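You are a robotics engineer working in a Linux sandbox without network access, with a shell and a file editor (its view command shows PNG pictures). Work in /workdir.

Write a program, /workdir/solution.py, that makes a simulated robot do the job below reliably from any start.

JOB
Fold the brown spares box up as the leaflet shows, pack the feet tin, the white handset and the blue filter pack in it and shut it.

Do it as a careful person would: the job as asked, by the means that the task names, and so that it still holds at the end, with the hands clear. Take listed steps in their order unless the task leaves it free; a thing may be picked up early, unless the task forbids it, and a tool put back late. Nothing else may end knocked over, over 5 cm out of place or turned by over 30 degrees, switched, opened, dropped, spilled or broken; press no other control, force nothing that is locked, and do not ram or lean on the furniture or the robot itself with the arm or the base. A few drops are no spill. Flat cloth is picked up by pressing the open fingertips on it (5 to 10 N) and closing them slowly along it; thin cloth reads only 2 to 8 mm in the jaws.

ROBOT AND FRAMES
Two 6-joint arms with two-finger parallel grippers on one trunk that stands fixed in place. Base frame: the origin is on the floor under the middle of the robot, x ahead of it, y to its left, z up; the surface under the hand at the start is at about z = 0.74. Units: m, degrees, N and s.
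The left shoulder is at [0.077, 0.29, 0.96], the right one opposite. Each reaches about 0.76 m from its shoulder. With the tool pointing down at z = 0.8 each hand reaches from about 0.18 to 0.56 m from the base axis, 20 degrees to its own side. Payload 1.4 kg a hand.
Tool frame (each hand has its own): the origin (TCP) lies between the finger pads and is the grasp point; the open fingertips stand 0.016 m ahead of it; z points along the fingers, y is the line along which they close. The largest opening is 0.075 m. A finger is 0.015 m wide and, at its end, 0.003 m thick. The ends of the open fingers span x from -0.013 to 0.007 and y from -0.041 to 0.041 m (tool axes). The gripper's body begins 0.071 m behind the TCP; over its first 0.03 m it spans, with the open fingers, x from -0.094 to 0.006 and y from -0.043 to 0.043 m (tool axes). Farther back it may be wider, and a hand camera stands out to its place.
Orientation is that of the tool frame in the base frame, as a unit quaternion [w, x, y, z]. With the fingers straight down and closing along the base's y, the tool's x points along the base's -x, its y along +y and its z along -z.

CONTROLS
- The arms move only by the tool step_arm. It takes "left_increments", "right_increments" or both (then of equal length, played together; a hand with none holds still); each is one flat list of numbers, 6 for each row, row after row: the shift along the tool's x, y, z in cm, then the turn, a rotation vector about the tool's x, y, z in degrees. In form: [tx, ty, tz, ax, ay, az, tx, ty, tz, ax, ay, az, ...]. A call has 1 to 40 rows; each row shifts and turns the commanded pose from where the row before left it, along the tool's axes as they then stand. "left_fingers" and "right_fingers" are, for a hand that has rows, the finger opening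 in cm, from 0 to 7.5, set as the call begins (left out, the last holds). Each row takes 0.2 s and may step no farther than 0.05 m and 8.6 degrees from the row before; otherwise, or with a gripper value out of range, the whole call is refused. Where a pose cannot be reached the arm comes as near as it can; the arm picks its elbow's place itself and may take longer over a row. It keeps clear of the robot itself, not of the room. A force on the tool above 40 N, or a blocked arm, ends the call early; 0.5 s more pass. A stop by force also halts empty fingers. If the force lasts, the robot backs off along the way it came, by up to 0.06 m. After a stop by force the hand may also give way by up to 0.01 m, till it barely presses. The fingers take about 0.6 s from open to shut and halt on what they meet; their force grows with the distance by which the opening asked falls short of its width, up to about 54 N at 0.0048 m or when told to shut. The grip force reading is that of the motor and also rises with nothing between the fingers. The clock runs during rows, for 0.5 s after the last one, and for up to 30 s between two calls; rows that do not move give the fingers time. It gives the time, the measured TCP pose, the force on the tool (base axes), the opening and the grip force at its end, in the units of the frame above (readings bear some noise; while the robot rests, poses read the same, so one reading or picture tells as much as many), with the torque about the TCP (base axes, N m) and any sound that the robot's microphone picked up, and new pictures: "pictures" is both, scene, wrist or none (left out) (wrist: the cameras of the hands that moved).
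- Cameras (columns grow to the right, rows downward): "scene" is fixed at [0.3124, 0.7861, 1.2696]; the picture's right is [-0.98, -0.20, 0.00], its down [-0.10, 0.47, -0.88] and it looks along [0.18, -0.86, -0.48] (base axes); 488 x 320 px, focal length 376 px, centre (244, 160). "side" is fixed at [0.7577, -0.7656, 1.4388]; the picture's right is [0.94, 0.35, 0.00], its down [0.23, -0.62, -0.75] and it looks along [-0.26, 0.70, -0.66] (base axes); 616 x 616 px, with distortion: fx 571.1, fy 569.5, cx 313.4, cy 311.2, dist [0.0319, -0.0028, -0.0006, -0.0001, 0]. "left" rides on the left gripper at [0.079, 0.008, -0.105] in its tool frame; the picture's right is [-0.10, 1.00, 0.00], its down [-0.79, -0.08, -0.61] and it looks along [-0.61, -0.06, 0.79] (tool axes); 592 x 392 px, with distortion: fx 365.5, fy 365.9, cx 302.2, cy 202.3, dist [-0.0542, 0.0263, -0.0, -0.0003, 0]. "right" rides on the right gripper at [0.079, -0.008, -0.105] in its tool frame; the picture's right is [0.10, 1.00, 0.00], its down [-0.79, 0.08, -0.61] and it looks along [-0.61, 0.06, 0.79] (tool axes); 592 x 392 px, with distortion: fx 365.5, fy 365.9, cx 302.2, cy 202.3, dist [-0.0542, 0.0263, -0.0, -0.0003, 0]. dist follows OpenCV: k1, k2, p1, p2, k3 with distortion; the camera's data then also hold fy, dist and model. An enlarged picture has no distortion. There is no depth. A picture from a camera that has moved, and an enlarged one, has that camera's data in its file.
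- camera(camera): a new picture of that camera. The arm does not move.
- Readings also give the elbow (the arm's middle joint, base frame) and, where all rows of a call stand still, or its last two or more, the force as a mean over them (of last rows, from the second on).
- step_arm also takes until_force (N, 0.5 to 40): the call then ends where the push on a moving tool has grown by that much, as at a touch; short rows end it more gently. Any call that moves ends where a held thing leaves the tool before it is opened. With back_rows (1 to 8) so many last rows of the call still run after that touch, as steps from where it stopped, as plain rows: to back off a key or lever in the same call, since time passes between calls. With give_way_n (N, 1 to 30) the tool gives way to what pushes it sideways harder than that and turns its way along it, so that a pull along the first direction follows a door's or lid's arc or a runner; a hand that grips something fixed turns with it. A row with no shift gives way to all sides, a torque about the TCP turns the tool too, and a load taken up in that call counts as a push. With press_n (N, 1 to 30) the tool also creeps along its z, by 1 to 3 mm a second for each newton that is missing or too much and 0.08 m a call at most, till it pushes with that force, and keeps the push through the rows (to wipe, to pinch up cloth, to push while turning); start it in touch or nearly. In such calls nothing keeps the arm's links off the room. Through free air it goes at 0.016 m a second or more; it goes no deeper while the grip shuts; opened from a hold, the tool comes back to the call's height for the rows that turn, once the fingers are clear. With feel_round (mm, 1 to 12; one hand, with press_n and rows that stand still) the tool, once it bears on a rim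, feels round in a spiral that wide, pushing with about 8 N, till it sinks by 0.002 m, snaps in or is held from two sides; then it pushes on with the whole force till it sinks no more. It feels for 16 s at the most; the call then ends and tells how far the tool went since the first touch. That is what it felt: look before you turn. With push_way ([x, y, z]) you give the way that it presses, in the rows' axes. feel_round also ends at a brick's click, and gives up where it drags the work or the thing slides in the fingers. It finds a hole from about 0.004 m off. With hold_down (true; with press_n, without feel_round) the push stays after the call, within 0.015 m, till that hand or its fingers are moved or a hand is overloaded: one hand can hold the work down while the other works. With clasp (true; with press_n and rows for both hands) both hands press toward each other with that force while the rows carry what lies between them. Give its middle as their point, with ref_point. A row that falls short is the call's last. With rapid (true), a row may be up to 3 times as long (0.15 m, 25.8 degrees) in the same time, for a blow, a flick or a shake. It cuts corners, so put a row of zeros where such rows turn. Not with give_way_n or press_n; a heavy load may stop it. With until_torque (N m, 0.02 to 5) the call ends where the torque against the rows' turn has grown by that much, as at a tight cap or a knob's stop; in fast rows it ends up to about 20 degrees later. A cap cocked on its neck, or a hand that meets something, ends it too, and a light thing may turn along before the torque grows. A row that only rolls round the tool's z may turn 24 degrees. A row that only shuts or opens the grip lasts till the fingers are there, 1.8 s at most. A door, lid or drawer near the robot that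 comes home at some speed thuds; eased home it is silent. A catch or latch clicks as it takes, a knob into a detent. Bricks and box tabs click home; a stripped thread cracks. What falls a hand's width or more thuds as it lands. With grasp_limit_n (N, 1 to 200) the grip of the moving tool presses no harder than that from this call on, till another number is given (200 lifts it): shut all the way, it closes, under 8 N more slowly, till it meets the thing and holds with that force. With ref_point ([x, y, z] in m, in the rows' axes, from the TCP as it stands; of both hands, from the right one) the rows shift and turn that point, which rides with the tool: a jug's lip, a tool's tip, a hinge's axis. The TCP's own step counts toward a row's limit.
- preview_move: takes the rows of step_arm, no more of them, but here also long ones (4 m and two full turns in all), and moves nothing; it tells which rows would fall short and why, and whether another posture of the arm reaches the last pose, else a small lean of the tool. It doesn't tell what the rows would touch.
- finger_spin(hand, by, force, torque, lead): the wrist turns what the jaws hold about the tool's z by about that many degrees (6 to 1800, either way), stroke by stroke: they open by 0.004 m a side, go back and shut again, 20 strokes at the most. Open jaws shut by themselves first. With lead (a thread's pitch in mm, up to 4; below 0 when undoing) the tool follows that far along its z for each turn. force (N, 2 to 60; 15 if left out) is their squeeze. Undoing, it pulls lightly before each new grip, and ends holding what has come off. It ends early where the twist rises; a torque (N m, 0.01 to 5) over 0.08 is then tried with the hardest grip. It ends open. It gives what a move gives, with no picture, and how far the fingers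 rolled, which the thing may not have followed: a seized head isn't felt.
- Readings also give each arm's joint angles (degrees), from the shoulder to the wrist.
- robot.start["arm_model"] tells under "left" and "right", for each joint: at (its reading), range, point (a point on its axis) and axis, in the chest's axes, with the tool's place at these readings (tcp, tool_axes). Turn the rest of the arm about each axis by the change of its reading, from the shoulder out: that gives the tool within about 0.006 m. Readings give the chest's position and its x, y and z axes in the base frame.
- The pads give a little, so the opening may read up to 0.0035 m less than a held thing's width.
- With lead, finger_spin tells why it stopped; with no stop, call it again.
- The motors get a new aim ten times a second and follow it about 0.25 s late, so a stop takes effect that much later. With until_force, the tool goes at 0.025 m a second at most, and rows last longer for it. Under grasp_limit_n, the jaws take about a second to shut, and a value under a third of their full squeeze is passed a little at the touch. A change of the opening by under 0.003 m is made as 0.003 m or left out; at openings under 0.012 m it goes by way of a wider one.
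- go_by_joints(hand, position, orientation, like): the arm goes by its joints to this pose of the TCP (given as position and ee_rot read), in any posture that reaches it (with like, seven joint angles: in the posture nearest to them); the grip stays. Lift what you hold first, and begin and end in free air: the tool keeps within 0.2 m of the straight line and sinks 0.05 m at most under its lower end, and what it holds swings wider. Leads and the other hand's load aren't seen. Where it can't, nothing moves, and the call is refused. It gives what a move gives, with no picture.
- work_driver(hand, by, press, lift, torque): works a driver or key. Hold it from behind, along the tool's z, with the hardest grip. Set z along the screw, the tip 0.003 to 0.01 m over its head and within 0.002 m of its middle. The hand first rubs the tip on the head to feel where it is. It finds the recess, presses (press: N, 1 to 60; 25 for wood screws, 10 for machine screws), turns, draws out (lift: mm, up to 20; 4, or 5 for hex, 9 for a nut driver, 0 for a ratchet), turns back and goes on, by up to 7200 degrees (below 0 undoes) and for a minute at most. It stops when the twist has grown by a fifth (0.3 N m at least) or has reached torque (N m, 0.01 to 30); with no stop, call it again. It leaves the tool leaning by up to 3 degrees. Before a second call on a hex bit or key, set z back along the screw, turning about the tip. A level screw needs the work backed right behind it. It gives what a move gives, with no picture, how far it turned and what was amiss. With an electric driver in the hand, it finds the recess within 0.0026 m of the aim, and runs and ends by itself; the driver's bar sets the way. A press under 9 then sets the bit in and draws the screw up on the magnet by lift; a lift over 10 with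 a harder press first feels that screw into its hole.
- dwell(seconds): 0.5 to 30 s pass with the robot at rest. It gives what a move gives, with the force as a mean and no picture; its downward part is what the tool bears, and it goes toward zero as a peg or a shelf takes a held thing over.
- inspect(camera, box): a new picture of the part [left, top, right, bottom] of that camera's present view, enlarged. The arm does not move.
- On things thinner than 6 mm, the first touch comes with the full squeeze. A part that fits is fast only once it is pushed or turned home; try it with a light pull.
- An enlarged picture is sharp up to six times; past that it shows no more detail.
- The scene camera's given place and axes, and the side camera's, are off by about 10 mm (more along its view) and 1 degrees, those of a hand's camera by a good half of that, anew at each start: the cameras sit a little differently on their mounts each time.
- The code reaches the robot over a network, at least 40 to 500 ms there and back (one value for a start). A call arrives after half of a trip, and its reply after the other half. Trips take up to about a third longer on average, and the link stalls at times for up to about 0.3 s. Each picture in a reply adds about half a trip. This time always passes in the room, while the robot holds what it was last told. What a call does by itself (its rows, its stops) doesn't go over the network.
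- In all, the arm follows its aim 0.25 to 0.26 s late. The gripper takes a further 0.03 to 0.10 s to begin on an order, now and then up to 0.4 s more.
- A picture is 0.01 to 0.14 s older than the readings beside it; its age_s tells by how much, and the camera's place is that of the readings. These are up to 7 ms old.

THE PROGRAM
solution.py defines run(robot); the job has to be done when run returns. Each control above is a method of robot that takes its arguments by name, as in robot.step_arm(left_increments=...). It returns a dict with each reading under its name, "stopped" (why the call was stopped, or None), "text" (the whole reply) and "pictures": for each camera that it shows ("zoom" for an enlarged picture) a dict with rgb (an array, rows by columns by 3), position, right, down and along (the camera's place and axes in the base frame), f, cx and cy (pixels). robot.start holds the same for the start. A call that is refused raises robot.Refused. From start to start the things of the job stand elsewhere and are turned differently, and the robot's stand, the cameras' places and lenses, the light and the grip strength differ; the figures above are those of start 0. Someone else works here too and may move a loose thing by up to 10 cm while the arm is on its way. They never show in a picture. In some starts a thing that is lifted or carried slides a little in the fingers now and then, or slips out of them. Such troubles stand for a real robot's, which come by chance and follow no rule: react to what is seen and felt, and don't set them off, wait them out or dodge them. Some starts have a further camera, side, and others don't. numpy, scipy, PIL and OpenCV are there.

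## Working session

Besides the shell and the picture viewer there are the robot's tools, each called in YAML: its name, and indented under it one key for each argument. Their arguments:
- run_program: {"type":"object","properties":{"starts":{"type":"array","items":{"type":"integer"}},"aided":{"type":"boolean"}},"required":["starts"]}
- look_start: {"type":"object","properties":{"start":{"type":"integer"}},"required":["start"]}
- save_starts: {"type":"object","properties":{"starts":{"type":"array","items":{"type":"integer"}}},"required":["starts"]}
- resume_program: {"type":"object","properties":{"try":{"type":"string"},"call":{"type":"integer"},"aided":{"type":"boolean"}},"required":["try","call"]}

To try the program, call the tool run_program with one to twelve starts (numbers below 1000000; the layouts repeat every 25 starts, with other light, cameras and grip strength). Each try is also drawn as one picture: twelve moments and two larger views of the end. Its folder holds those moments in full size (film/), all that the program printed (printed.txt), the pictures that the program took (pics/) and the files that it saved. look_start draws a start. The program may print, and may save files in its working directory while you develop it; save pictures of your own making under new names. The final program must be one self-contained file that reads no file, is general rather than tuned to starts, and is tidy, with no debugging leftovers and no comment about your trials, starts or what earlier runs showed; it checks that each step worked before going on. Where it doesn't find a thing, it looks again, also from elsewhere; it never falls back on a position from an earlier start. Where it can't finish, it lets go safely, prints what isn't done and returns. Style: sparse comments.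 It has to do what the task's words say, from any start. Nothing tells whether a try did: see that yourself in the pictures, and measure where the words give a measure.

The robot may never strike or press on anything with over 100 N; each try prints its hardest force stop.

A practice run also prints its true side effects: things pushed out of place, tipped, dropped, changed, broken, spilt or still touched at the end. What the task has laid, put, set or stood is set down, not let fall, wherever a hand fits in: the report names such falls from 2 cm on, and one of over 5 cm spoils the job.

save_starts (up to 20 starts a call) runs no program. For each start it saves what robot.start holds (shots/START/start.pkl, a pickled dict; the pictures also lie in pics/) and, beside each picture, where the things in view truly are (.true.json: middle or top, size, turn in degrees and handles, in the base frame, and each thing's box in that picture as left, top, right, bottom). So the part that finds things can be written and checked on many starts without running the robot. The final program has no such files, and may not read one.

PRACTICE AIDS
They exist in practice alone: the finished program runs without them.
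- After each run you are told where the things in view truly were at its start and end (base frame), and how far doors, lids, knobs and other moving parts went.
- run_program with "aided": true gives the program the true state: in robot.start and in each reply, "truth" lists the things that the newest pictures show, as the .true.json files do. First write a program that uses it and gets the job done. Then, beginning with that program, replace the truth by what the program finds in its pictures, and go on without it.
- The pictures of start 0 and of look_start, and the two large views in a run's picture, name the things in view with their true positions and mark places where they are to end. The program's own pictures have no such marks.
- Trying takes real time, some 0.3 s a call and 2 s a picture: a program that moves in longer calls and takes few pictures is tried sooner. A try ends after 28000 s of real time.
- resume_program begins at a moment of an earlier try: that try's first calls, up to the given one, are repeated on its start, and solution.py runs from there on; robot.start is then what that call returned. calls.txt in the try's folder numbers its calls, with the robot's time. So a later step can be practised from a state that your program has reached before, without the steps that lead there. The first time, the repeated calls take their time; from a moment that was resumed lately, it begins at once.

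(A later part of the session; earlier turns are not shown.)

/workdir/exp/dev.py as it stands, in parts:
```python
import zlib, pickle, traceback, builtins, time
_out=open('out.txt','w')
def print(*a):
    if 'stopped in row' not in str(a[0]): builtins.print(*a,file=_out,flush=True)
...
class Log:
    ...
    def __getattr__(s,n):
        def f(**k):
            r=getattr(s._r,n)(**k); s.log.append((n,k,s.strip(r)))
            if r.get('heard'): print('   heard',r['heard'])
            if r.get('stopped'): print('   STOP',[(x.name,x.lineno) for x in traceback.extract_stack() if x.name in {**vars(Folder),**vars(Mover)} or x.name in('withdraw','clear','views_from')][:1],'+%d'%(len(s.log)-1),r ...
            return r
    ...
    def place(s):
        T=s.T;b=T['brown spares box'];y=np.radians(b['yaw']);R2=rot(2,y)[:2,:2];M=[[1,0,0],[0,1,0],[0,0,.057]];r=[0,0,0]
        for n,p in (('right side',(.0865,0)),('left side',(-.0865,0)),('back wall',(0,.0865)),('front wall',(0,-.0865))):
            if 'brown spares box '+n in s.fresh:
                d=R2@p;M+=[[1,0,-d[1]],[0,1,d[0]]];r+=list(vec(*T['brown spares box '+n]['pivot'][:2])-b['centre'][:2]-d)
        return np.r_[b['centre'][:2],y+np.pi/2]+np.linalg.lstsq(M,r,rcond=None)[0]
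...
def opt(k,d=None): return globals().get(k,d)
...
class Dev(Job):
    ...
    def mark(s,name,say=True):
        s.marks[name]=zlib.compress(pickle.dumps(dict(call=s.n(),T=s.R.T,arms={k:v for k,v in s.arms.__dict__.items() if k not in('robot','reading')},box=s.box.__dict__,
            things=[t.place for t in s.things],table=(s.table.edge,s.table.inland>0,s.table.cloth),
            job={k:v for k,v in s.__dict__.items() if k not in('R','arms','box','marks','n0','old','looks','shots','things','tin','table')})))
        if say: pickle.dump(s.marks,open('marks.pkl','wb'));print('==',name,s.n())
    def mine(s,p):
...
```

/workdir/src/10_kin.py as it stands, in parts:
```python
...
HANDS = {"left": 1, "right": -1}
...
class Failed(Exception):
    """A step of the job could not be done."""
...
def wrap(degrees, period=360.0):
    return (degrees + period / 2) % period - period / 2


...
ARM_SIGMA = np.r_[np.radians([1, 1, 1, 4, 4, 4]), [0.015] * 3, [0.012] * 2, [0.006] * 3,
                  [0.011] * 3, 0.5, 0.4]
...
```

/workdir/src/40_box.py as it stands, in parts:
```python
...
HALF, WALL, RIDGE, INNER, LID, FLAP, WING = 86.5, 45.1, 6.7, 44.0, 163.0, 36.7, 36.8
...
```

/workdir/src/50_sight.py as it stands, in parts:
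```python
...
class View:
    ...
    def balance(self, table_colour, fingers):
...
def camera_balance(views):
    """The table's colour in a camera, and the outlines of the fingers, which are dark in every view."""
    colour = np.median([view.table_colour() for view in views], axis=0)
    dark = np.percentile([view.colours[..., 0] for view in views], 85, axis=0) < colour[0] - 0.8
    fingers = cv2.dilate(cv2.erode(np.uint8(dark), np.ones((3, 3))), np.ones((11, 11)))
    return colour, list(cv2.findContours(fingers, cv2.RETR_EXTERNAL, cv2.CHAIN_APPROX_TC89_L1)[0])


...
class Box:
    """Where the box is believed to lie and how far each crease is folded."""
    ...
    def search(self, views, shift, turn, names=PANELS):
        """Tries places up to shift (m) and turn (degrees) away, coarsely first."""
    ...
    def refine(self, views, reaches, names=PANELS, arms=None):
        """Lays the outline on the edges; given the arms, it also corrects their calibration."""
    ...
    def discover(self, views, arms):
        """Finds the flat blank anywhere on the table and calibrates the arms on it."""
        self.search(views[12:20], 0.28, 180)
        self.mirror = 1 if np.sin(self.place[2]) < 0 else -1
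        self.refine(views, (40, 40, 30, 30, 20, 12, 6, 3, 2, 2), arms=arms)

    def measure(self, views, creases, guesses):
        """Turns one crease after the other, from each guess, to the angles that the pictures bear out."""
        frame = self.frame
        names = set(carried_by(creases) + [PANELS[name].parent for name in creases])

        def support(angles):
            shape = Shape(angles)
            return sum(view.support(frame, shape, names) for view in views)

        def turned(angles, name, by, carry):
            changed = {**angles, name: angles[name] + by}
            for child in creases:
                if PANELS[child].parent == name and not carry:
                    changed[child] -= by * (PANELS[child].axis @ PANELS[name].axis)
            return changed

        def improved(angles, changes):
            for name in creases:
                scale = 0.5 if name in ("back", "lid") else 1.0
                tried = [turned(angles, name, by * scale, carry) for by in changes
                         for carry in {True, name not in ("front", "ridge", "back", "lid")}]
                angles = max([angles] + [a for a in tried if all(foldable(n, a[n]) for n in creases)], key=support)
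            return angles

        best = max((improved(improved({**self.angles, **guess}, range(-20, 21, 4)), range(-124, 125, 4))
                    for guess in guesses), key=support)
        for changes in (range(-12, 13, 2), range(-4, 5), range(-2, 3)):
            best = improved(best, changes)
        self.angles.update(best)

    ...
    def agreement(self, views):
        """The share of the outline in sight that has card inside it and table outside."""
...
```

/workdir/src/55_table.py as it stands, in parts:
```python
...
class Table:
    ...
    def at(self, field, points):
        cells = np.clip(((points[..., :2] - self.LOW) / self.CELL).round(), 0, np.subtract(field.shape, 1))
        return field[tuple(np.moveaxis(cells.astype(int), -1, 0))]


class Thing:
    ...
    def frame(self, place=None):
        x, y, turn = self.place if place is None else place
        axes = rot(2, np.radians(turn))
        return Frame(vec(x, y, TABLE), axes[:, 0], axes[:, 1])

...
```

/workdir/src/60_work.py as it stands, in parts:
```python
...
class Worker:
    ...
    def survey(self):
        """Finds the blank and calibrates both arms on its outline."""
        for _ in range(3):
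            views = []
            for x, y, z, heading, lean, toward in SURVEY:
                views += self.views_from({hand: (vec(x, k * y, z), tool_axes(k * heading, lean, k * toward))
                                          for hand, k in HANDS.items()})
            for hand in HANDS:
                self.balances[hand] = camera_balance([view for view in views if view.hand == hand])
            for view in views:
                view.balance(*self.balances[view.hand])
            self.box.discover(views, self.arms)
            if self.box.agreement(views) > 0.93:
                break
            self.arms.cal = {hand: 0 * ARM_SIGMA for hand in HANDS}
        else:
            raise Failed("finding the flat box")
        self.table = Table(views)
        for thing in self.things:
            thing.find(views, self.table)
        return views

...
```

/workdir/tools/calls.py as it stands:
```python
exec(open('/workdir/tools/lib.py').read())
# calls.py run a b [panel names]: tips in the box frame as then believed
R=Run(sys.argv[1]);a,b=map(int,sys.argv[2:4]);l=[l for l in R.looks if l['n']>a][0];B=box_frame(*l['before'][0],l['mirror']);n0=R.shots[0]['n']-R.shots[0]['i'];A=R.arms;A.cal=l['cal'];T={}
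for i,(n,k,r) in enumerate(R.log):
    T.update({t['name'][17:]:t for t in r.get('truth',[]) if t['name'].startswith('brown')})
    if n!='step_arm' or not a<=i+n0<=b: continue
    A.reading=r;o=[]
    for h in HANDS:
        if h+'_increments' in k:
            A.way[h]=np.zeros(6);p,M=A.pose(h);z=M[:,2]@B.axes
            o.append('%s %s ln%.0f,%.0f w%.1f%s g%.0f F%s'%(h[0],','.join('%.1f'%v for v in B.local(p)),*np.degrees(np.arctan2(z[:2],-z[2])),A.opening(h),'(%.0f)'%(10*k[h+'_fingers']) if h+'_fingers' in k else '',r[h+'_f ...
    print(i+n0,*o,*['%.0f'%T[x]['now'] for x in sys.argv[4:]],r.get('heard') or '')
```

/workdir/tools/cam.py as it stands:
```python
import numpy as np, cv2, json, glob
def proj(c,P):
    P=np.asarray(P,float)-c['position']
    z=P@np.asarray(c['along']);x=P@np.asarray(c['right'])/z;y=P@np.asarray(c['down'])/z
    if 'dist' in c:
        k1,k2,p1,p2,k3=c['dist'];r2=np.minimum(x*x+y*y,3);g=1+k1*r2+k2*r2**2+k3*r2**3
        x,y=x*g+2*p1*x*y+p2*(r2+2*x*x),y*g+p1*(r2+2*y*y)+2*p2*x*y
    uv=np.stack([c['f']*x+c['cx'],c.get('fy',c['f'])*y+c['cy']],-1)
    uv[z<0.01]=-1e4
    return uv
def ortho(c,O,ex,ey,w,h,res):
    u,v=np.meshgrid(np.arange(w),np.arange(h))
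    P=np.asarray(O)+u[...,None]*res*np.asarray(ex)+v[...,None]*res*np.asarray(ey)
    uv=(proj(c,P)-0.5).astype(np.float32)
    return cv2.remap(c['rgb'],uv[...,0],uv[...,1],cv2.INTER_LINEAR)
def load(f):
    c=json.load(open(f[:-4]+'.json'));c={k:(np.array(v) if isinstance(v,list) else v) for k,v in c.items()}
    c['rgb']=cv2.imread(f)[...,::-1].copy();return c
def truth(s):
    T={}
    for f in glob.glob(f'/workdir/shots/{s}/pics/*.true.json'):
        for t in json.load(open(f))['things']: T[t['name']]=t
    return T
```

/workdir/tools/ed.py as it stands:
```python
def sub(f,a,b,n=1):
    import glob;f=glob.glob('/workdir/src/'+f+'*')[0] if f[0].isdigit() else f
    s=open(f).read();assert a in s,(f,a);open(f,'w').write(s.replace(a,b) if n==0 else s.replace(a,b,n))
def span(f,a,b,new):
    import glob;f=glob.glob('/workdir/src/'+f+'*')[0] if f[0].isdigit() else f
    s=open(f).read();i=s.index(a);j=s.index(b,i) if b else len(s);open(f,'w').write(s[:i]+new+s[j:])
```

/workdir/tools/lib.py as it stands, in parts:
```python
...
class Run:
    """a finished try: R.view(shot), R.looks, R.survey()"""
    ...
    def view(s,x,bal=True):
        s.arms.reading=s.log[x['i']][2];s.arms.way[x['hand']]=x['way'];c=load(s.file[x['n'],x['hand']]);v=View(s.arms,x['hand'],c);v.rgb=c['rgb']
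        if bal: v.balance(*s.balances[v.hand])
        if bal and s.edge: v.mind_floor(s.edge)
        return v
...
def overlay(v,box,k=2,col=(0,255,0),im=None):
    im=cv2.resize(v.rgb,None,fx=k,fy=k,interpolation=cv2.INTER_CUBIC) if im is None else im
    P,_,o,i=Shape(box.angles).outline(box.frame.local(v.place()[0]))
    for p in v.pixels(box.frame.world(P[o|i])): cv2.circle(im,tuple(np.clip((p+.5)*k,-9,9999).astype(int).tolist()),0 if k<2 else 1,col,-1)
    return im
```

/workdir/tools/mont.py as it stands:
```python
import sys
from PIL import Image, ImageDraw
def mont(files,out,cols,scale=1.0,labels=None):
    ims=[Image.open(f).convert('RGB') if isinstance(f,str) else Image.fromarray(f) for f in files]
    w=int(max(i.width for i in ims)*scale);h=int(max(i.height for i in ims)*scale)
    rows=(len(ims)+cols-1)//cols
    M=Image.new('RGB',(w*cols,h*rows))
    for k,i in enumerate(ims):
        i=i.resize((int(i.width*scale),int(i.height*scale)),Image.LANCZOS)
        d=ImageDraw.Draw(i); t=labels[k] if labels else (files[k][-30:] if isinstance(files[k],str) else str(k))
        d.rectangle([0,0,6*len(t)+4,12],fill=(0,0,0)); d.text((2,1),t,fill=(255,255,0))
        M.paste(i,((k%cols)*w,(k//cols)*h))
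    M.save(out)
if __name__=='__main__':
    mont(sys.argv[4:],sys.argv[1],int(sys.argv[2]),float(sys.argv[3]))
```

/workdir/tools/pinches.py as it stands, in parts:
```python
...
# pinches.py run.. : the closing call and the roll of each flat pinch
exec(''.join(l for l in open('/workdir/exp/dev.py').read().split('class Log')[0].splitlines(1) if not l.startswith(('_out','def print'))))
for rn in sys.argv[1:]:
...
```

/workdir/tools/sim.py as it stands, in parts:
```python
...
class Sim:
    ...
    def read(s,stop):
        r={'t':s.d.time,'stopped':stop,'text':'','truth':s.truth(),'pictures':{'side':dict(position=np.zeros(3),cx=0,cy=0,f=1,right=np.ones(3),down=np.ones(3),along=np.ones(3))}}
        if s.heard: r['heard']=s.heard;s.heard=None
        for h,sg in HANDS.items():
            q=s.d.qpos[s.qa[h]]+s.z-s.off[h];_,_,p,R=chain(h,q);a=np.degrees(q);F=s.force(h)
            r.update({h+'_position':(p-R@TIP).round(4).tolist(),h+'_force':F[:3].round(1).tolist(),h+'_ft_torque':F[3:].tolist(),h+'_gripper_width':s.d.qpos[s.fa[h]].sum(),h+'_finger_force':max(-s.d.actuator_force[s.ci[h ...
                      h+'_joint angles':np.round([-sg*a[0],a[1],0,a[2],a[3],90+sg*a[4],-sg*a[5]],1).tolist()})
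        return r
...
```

```bash
cd /workdir; export OMP_NUM_THREADS=1
python3 - <<'E'
exec(open('tools/ed.py').read())
sub('exp/dev.py',"        def f(**k):\n","        def f(**k):\n            if time.time()-T0>60*opt('LIMIT',70): raise Failed('REAL TIME LIMIT')\n")
sub('exp/dev.py',"_out=open('out.txt','w')\n","_out=open('out.txt','w');T0=time.time()\n")
sub('exp/dev.py',"print('==',name,s.n())","print('==',name,s.n(),'%.0fmin'%((time.time()-T0)/60))")
E
cat > tools/tsurvey.py <<'E'
exec(open('/workdir/tools/lib.py').read())
import multiprocessing as mp
cv2.setNumThreads(1)
def fit(n):
    R=Run(n);R.edge=None;R.arms.cal={h:0*ARM_SIGMA for h in HANDS};V=[R.view(x,False) for x in R.shots[:26]]
    for h in HANDS: R.balances[h]=camera_balance([v for v in V if v.hand==h])
    for v in V: v.balance(*R.balances[v.hand])
    b=Box();b.discover(V,R.arms);return R,V,b
def one(n):
    R,V,b=fit(n);T=[t for t in R.log[0][2]['truth'] if t['name']=='brown spares box'][0]
    return ' '.join(map(str,[n,(1000*(b.place[:2]-T['centre'][:2])).round(),round(wrap(np.degrees(b.place[2])-T['yaw']-90),1),'%.2f'%b.agreement(V),*['%.2f %s'%(b.agreement([v for v in V if v.hand==h]),R.balances[h][0].round(2)) for h in HANDS]]))
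if __name__=='__main__' and len(sys.argv)>1:
    with mp.Pool(2) as p: print(*p.map(one,sys.argv[1:]),sep='\n')
E
python3 tools/tsurvey.py 057.11 057.16 057.20 057.21 057.0 057.17 057.9; python3 - <<'E'
exec(open('tools/tsurvey.py').read())
ims=[]
for n in ('057.11','057.16','057.20','057.21'):
    R,V,b=fit(n);ims+=[overlay(V[i],b,2) for i in (12,13,19)]
mont(ims,'view/a.png',3,.36)
E
```

```text
057.11 [ -44. -143.] -177.6 0.34 0.37 [5.1  0.23 0.03] 0.32 [5.13 0.28 0.01]
057.16 [  26. -140.] -176.8 0.40 0.35 [5.05 0.16 0.06] 0.45 [5.34 0.2  0.05]
057.20 [-56. 140.] -179.0 0.34 0.36 [ 5.27  0.08 -0.03] 0.32 [ 5.18  0.06 -0.02]
057.21 [ -32. -146.] 177.0 0.48 0.48 [ 5.1   0.08 -0.01] 0.48 [ 5.22  0.09 -0.02]
057.0 [11.  1.] 0.3 0.99 0.98 [5.2  0.12 0.03] 0.99 [5.   0.24 0.02]
057.17 [ 1. -0.] -0.5 0.99 0.99 [5.02 0.23 0.03] 0.99 [5.02 0.1  0.01]
057.9 [-12.  -5.] -0.8 0.99 0.99 [ 5.03  0.24 -0.02] 0.97 [ 5.33  0.1  -0.  ]
```

View /workdir/view/a.png

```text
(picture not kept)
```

```bash
cd /workdir; export OMP_NUM_THREADS=1; python3 - <<'E'
exec(open('tools/ed.py').read())
span('50','''        """Finds the flat blank anywhere on the table and calibrates the arms on it."""''','''    def measure(''','''        """Finds the flat blank, either way round, and calibrates the arms on it; tells if it fits."""
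        self.search(views[12:20], 0.28, 180)
        found = self.place, np.r_[self.frame.at(0, LID + FLAP - RIDGE - INNER)[:2], self.place[2] + np.pi]
        for widest in (40, 70):
            for self.place in found:
                self.mirror = 1 if np.sin(self.place[2]) < 0 else -1
                self.refine(views, (widest, widest, 40, 30, 30, 20, 12, 6, 3, 2, 2), arms=arms)
                if self.agreement(views) > 0.9:
                    return True
                arms.cal = {hand: 0 * ARM_SIGMA for hand in HANDS}
        return False

''')
span('60','''            self.box.discover(views, self.arms)''','''        else:
            raise Failed("finding the flat''','''            if self.box.discover(views, self.arms):
                break
''')
E
python3 tools/tsurvey.py 057.11 057.16 057.20 057.21 057.0 057.17 057.9 057.10 057.6 054.5 054.14 | cut -c1-40; python3 tools/calls.py 057.17 839 866 "front wall" "wall top" "inner wall" "left side" "right side" "left front ear" "right front ear"| cut -c1-100;  python3 tools/calls.py 057.17 900 916 "front wall" "wall top" "inner wall" "left side" "right side" "left front ear" "right front ear"| cut -c1-100; python3 tools/calls.py 057.17 1022 1068 "front wall" "wall top" "inner wall" "left side" "right side" | cut -c1-100
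```

```text
057.11 [ 4. -1.] 0.6 0.99 0.99 [5.1  0.2
057.16 [-7.  5.] 0.4 0.99 0.98 [5.05 0.1
057.20 [-2. -0.] -0.3 0.99 0.99 [ 5.27  
057.21 [-7. -3.] -0.8 0.98 0.98 [ 5.1   
057.0 [11.  1.] 0.3 0.99 0.98 [5.2  0.12
057.17 [ 1. -0.] -0.5 0.99 0.99 [5.02 0.
057.9 [-12.  -5.] -0.8 0.99 0.99 [ 5.03 
057.10 [-8. -8.] -1.1 0.99 0.99 [5.1  0.
057.6 [-9. -7.] -1.0 0.99 0.99 [5.09 0.1
054.5 [10.  4.] -0.4 0.99 0.99 [ 5.25  0
054.14 [-3.  1.] -0.5 0.99 0.99 [ 5.45  
839 l 18.3,-129.6,123.5 ln2,50 w75.0(75) g0 F1,0,2 22 53 13 85 86 92 92 
841 l 16.9,-128.0,55.8 ln1,50 w75.0 g0 F-1,-1,1 22 53 13 85 86 92 92 
843 l 13.7,-100.3,31.3 ln1,50 w75.0 g0 F-2,-4,0 22 53 13 85 86 92 92 
845 l 15.8,-78.8,61.8 ln1,58 w75.0 g0 F3,-3,-0 66 53 13 85 86 92 92 
847 l 15.3,-82.5,55.2 ln2,58 w61.6(61) g1 F2,-2,1 68 53 13 85 86 92 92 
849 l 15.0,-90.7,47.5 ln1,57 w53.4(47) g12 F1,-5,1 51 68 20 85 86 92 92 
851 l 13.9,-84.2,41.1 ln0,38 w48.6(45) g16 F-3,-5,-1 54 82 26 85 86 92 92 
853 l 14.6,-72.2,29.3 ln0,1 w49.0 g20 F1,-3,9 77 74 38 92 91 114 108 
855 l 13.9,-74.1,28.5 ln0,1 w49.0(35) g20 F-2,1,19 77 74 38 92 91 114 108 
857 l 13.7,-74.6,28.3 ln0,1 w49.0(25) g20 F-1,3,19 77 74 38 92 91 114 108 
859 l 13.0,-75.2,29.1 ln-0,1 w49.0(16) g21 F-1,3,14 77 74 39 92 91 114 107 
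861 l 13.4,-80.4,27.3 ln-0,0 w41.6(0) g57 F2,2,14 75 11 110 92 90 101 93 
863 l 12.9,-80.7,28.1 ln-0,0 w41.6(13) g56 F-2,2,8 75 11 111 92 90 101 93 
865 l 13.2,-81.1,28.1 ln-0,1 w43.5(0) g10 F-1,2,6 73 25 98 92 90 101 93 
900 l 14.5,-76.8,45.5 ln1,40 w45.4(45) g2 F-3,-4,-1 75 40 61 84 86 92 93 
902 l 16.4,-73.9,17.7 ln0,-1 w42.9 g8 F2,-1,4 80 39 88 88 88 89 89 
904 l 15.4,-92.0,8.1 ln-0,-4 w40.9(35) g16 F-1,-2,4 57 36 79 84 86 88 89 
906 l 15.1,-93.6,7.8 ln-0,-4 w40.7(25) g16 F-1,-2,4 56 36 80 85 86 88 89 
908 l 14.6,-96.0,7.6 ln-0,-3 w40.7(16) g17 F-3,-0,3 53 37 81 87 86 85 88 
910 l 14.7,-95.8,7.1 ln-0,-3 w40.5(0) g56 F1,-2,3 53 37 82 87 86 85 88 
912 l 14.9,-95.7,8.4 ln-0,-3 w40.5(13) g56 F-4,-0,-2 54 36 82 86 86 85 88 
914 l 15.3,-94.4,9.2 ln-0,-3 w40.9(0) g8 F-3,-0,-2 55 36 80 85 86 85 88 
916 l 15.3,-94.2,9.3 ln-0,-3 w40.9(0) g8 F-3,0,-1 55 36 80 85 86 85 88 
1022 l 16.2,-75.5,46.9 ln1,40 w46.5(45) g1 F-2,-3,-2 77 40 62 86 86 
1024 l 17.1,-74.1,18.0 ln0,-1 w43.9 g2 F2,-1,2 80 42 85 88 88 
1026 l 15.7,-76.1,8.7 ln-0,-1 w36.5(35) g10 F1,2,3 84 30 107 89 89 
1028 l 15.7,-76.8,1.9 ln-0,-1 w29.3(25) g16 F-1,4,3 87 36 112 89 89 
1030 l 15.1,-76.9,2.5 ln-0,-0 w29.1(16) g16 F-2,4,0 87 36 112 89 89 
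1032 l 14.6,-84.9,2.3 ln0,-1 w8.4(0) g58 F1,2,1 90 61 119 89 89 
1034 l 13.8,-84.9,6.7 ln-0,-0 w12.7(13) g0 F-3,2,-2 90 65 112 88 89 
1036 l 14.0,-85.6,6.8 ln-0,-0 w8.7(0) g27 F-3,1,0 90 66 113 88 89 
1038 l 14.0,-85.7,6.8 ln-0,-0 w8.7(0) g27 F-2,1,0 90 66 113 88 89 
1040 l 13.4,-85.8,6.4 ln-0,-0 w8.7 g27 F-0,1,1 90 67 113 88 89 
1042 l 12.4,-84.5,8.1 ln-0,-0 w12.9(13) g1 F1,1,-3 90 66 109 88 89 
1044 l 12.0,-85.9,8.4 ln-0,-0 w9.3(0) g7 F1,0,-1 90 72 109 88 88 
1046 l 11.8,-86.0,8.5 ln-0,-0 w9.3(0) g6 F1,0,-2 90 71 109 88 88 
1048 l 11.7,-85.6,3.2 ln-1,-0 w9.1 g7 F1,-1,1 90 72 108 88 88 
1050 l 11.9,-86.0,8.0 ln-1,-0 w13.1(13) g0 F-1,-0,-1 90 71 108 88 88 
1052 l 11.9,-85.6,8.2 ln-1,-0 w9.3(0) g4 F1,-0,-0 90 71 109 88 88 
1054 l 11.8,-85.6,8.2 ln-1,-0 w9.3(0) g4 F0,0,0 90 71 109 88 88 
1056 l 11.9,-85.5,3.3 ln-1,-0 w9.3 g4 F-0,0,-5 90 71 109 88 88 
1058 l 12.9,-86.8,3.4 ln-0,-0 w50.2(50) g0 F-1,1,1 88 62 93 88 88 
1060 l 9.9,-84.3,59.8 ln-1,0 w50.2 g0 F0,-0,-1 52 40 66 88 86 
1062 l 2.6,-79.3,57.7 ln-1,0 w0.0(0) g40 F2,-1,1 42 39 65 88 86 
1064 l 4.1,-79.7,48.2 ln-0,0 w0.0 g39 F0,-1,1 41 39 65 88 86 
1066 l 8.8,-82.1,35.4 ln1,0 w0.0 g40 F0,-0,1 38 39 65 88 86 
1068 l 20.6,-84.5,2.0 ln3,0 w0.0 g40 F-1,0,4 28 38 66 88 86 
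```

```bash
cd /workdir; export OMP_NUM_THREADS=1; cat tools/fric.py; grep -n -A8 "def friction_band" src/10_kin.py; python3 tools/fric.py 057.0 057.6 057.9 057.10 057.17 054.5 054.14 2>&1 | cut -c1-150
```

```text
exec(open('/workdir/tools/lib.py').read())
def series(run):
    L=getlog(run);J=lambda r,h:Arms.joints(SimpleNamespace(reading=r),h);out={h:[] for h in HANDS}
    cmd={h:chain(h,J(L[0][2],h))[2:] for h in HANDS};prev={h:J(L[0][2],h) for h in HANDS};dirn={h:np.zeros(6) for h in HANDS}
    for i,(n,k,r) in enumerate(L[1:],1):
        if n=='go_by_joints': R=q2R(k['orientation']);cmd[k['hand']]=(np.array(k['position'])+R@TIP,R)
        if n!='step_arm': continue
        for h in HANDS:
            if h+'_increments' not in k: continue
            p,R=cmd[h];p=p-R@TIP;Q=[solve_joints(h,*cmd[h])]
            for row in np.reshape(k[h+'_increments'],(-1,6)):
                p,R=p+R@row[:3]/100,R@exp_rot(np.radians(row[3:]));Q.append(solve_joints(h,p+R@TIP,R))
            cmd[h]=(p+R@TIP,R);q=J(r,h)
            if not r['stopped']: out[h].append(dict(i=i,Q=np.array(Q),q=q,q0=prev[h],free=r[h+'_position'][2]>.79))
            prev[h]=q
        if r['stopped']: cmd={h:chain(h,J(r,h))[2:] for h in HANDS}
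    return out
if __name__=='__main__':
  for run in sys.argv[1:]:
    for h,S in series(run).items():
        res=[]
        for j in range(6):
            A,b=[],[]
            for s in S:
                B=friction_band(h,s['q'])[j];x=s['q0'][j]
                for c in s['Q'][:,j]+DROOP[j]: x=np.clip(x,c-1.3*B,c+1.3*B)
                d=(s['Q'][-1,j]+DROOP[j]-x)/(1.3*B)
                if s['free'] and abs(d)>.99: A.append([np.sign(d)*B,1]);b.append(s['Q'][-1,j]-s['q'][j])
            A,b=np.array(A),np.array(b);c=np.linalg.lstsq(A,b,rcond=None)[0];res.append('%.2f%+.2f(%.2f)'%(c[0],-np.degrees(c[1]),np.degrees((A@c-b).std())))
        print(run,h[0],len(A),*res)
140:def friction_band(hand, q):
141-    """How far each joint trails its command while it moves."""
142-    return np.radians(vec(0.35, 0.2 + 0.16 * abs(gravity_load(hand, q)[1]), 0.95, 1.2, 0.92, 0.97))
143-
144-
145-# Calibration: joint offsets, base shift, base tilt, camera shift, camera turn, sag, play.
146-ARM_SIGMA = np.r_[np.radians([1, 1, 1, 4, 4, 4]), [0.015] * 3, [0.012] * 2, [0.006] * 3,
147-                  [0.011] * 3, 0.5, 0.4]
148-SAG = np.radians([0, 0.05, 0.06, 0.45, 0.4, 0])
057.0 l 177 1.20-0.14(0.27) 1.00-0.19(0.41) 1.09+0.57(0.46) 1.20-0.26(0.50) 1.03+0.07(0.68) 1.18+0.06(0.44)
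057.0 r 158 0.59-0.01(0.18) 0.94-0.03(0.29) 1.04+0.42(0.47) 1.25-0.21(0.62) 1.07+0.10(0.38) 1.17-0.23(0.45)
057.6 l 228 0.88+0.05(0.25) 1.04-0.02(0.48) 1.13+0.51(0.90) 1.28-0.19(0.65) 0.97+0.11(0.53) 0.92+0.13(0.44)
057.6 r 239 0.69+0.06(0.28) 0.93-0.24(0.79) 1.23+1.12(1.35) 1.09-0.56(0.82) 1.17+0.00(0.24) 1.12-0.07(0.54)
057.9 l 207 0.74+0.00(0.22) 1.11-0.18(0.45) 1.17+0.68(0.75) 0.98-0.53(0.67) 1.10+0.10(0.56) 1.14+0.11(0.44)
057.9 r 224 0.67+0.16(0.28) 0.97-0.08(0.40) 1.07+0.66(0.84) 1.11-0.35(0.63) 0.86-0.01(0.26) 1.24+0.10(0.64)
057.10 l 165 0.91-0.00(0.20) 0.98+0.24(0.47) 1.01+0.21(0.85) 1.10-0.26(0.66) 1.05-0.04(0.30) 1.17+0.06(0.47)
057.10 r 182 1.03+0.27(0.82) 1.16-0.31(1.43) 1.36-0.79(3.75) 1.79+1.47(5.25) 1.05-0.43(0.84) 1.21+0.33(1.43)
057.17 l 170 1.17+0.11(0.26) 0.92+0.31(0.51) 1.15+0.73(0.60) 1.37-0.80(0.69) 0.78+0.33(0.92) 1.08+0.79(0.64)
057.17 r 133 1.06+0.08(0.22) 0.93-0.22(0.40) 1.18+1.16(0.63) 1.20-0.92(0.61) 0.93-0.07(0.29) 1.14-0.36(0.51)
054.5 l 192 0.90-0.01(0.27) 1.04-0.42(0.43) 1.21+1.24(0.82) 1.20-0.63(0.66) 1.04-0.05(0.19) 0.94+0.20(0.45)
054.5 r 197 0.66-0.19(0.26) 1.12-0.02(0.49) 1.13+0.36(0.63) 1.15-0.20(0.60) 0.90+0.01(0.35) 0.97-0.37(0.48)
054.14 l 141 0.79-0.01(0.29) 1.16-0.16(0.58) 1.11+0.25(0.64) 1.07-0.04(0.73) 1.24+0.17(0.75) 1.24-0.12(0.96)
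054.14 r 119 0.94-0.03(0.21) 1.06-0.10(0.43) 1.09+0.80(0.83) 1.25-0.58(0.56) 1.03+0.08(0.22) 1.07-0.35(0.47)
```

```bash
cd /workdir; wc -l src/*.py exp/*.py tools/*.py
```

```text
   204 src/10_kin.py
   159 src/20_motion.py
   123 src/30_plan.py
   114 src/40_box.py
   271 src/50_sight.py
   170 src/55_table.py
   203 src/60_work.py
   129 src/65_move.py
   325 src/70_fold.py
   130 src/75_order.py
    77 src/80_job.py
    16 src/90_run.py
     4 exp/b1.py
     9 exp/b2.py
    16 exp/b3.py
    33 exp/b4.py
     8 exp/b5.py
    13 exp/base0.py
   125 exp/dev.py
    20 exp/e1.py
    44 exp/e2.py
   123 exp/e3.py
   170 exp/e4.py
    47 exp/kin.py
     2 exp/r1.py
    11 tools/ang.py
    12 tools/calls.py
    23 tools/cam.py
    34 tools/colfit.py
    45 tools/colfit2.py
    33 tools/design.py
     9 tools/dry.py
     6 tools/ed.py
    22 tools/feas.py
    30 tools/fric.py
    10 tools/layouts.py
    31 tools/lib.py
    11 tools/map.py
    15 tools/mont.py
    11 tools/old005.py
    14 tools/pinches.py
    45 tools/pnp0.py
    40 tools/pnp1.py
    25 tools/pnp2.py
     4 tools/resume.py
     9 tools/show.py
   158 tools/sim.py
    11 tools/sweep.py
    20 tools/tfollow.py
    13 tools/tsurvey.py
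    23 tools/tthings.py
  3200 total
```

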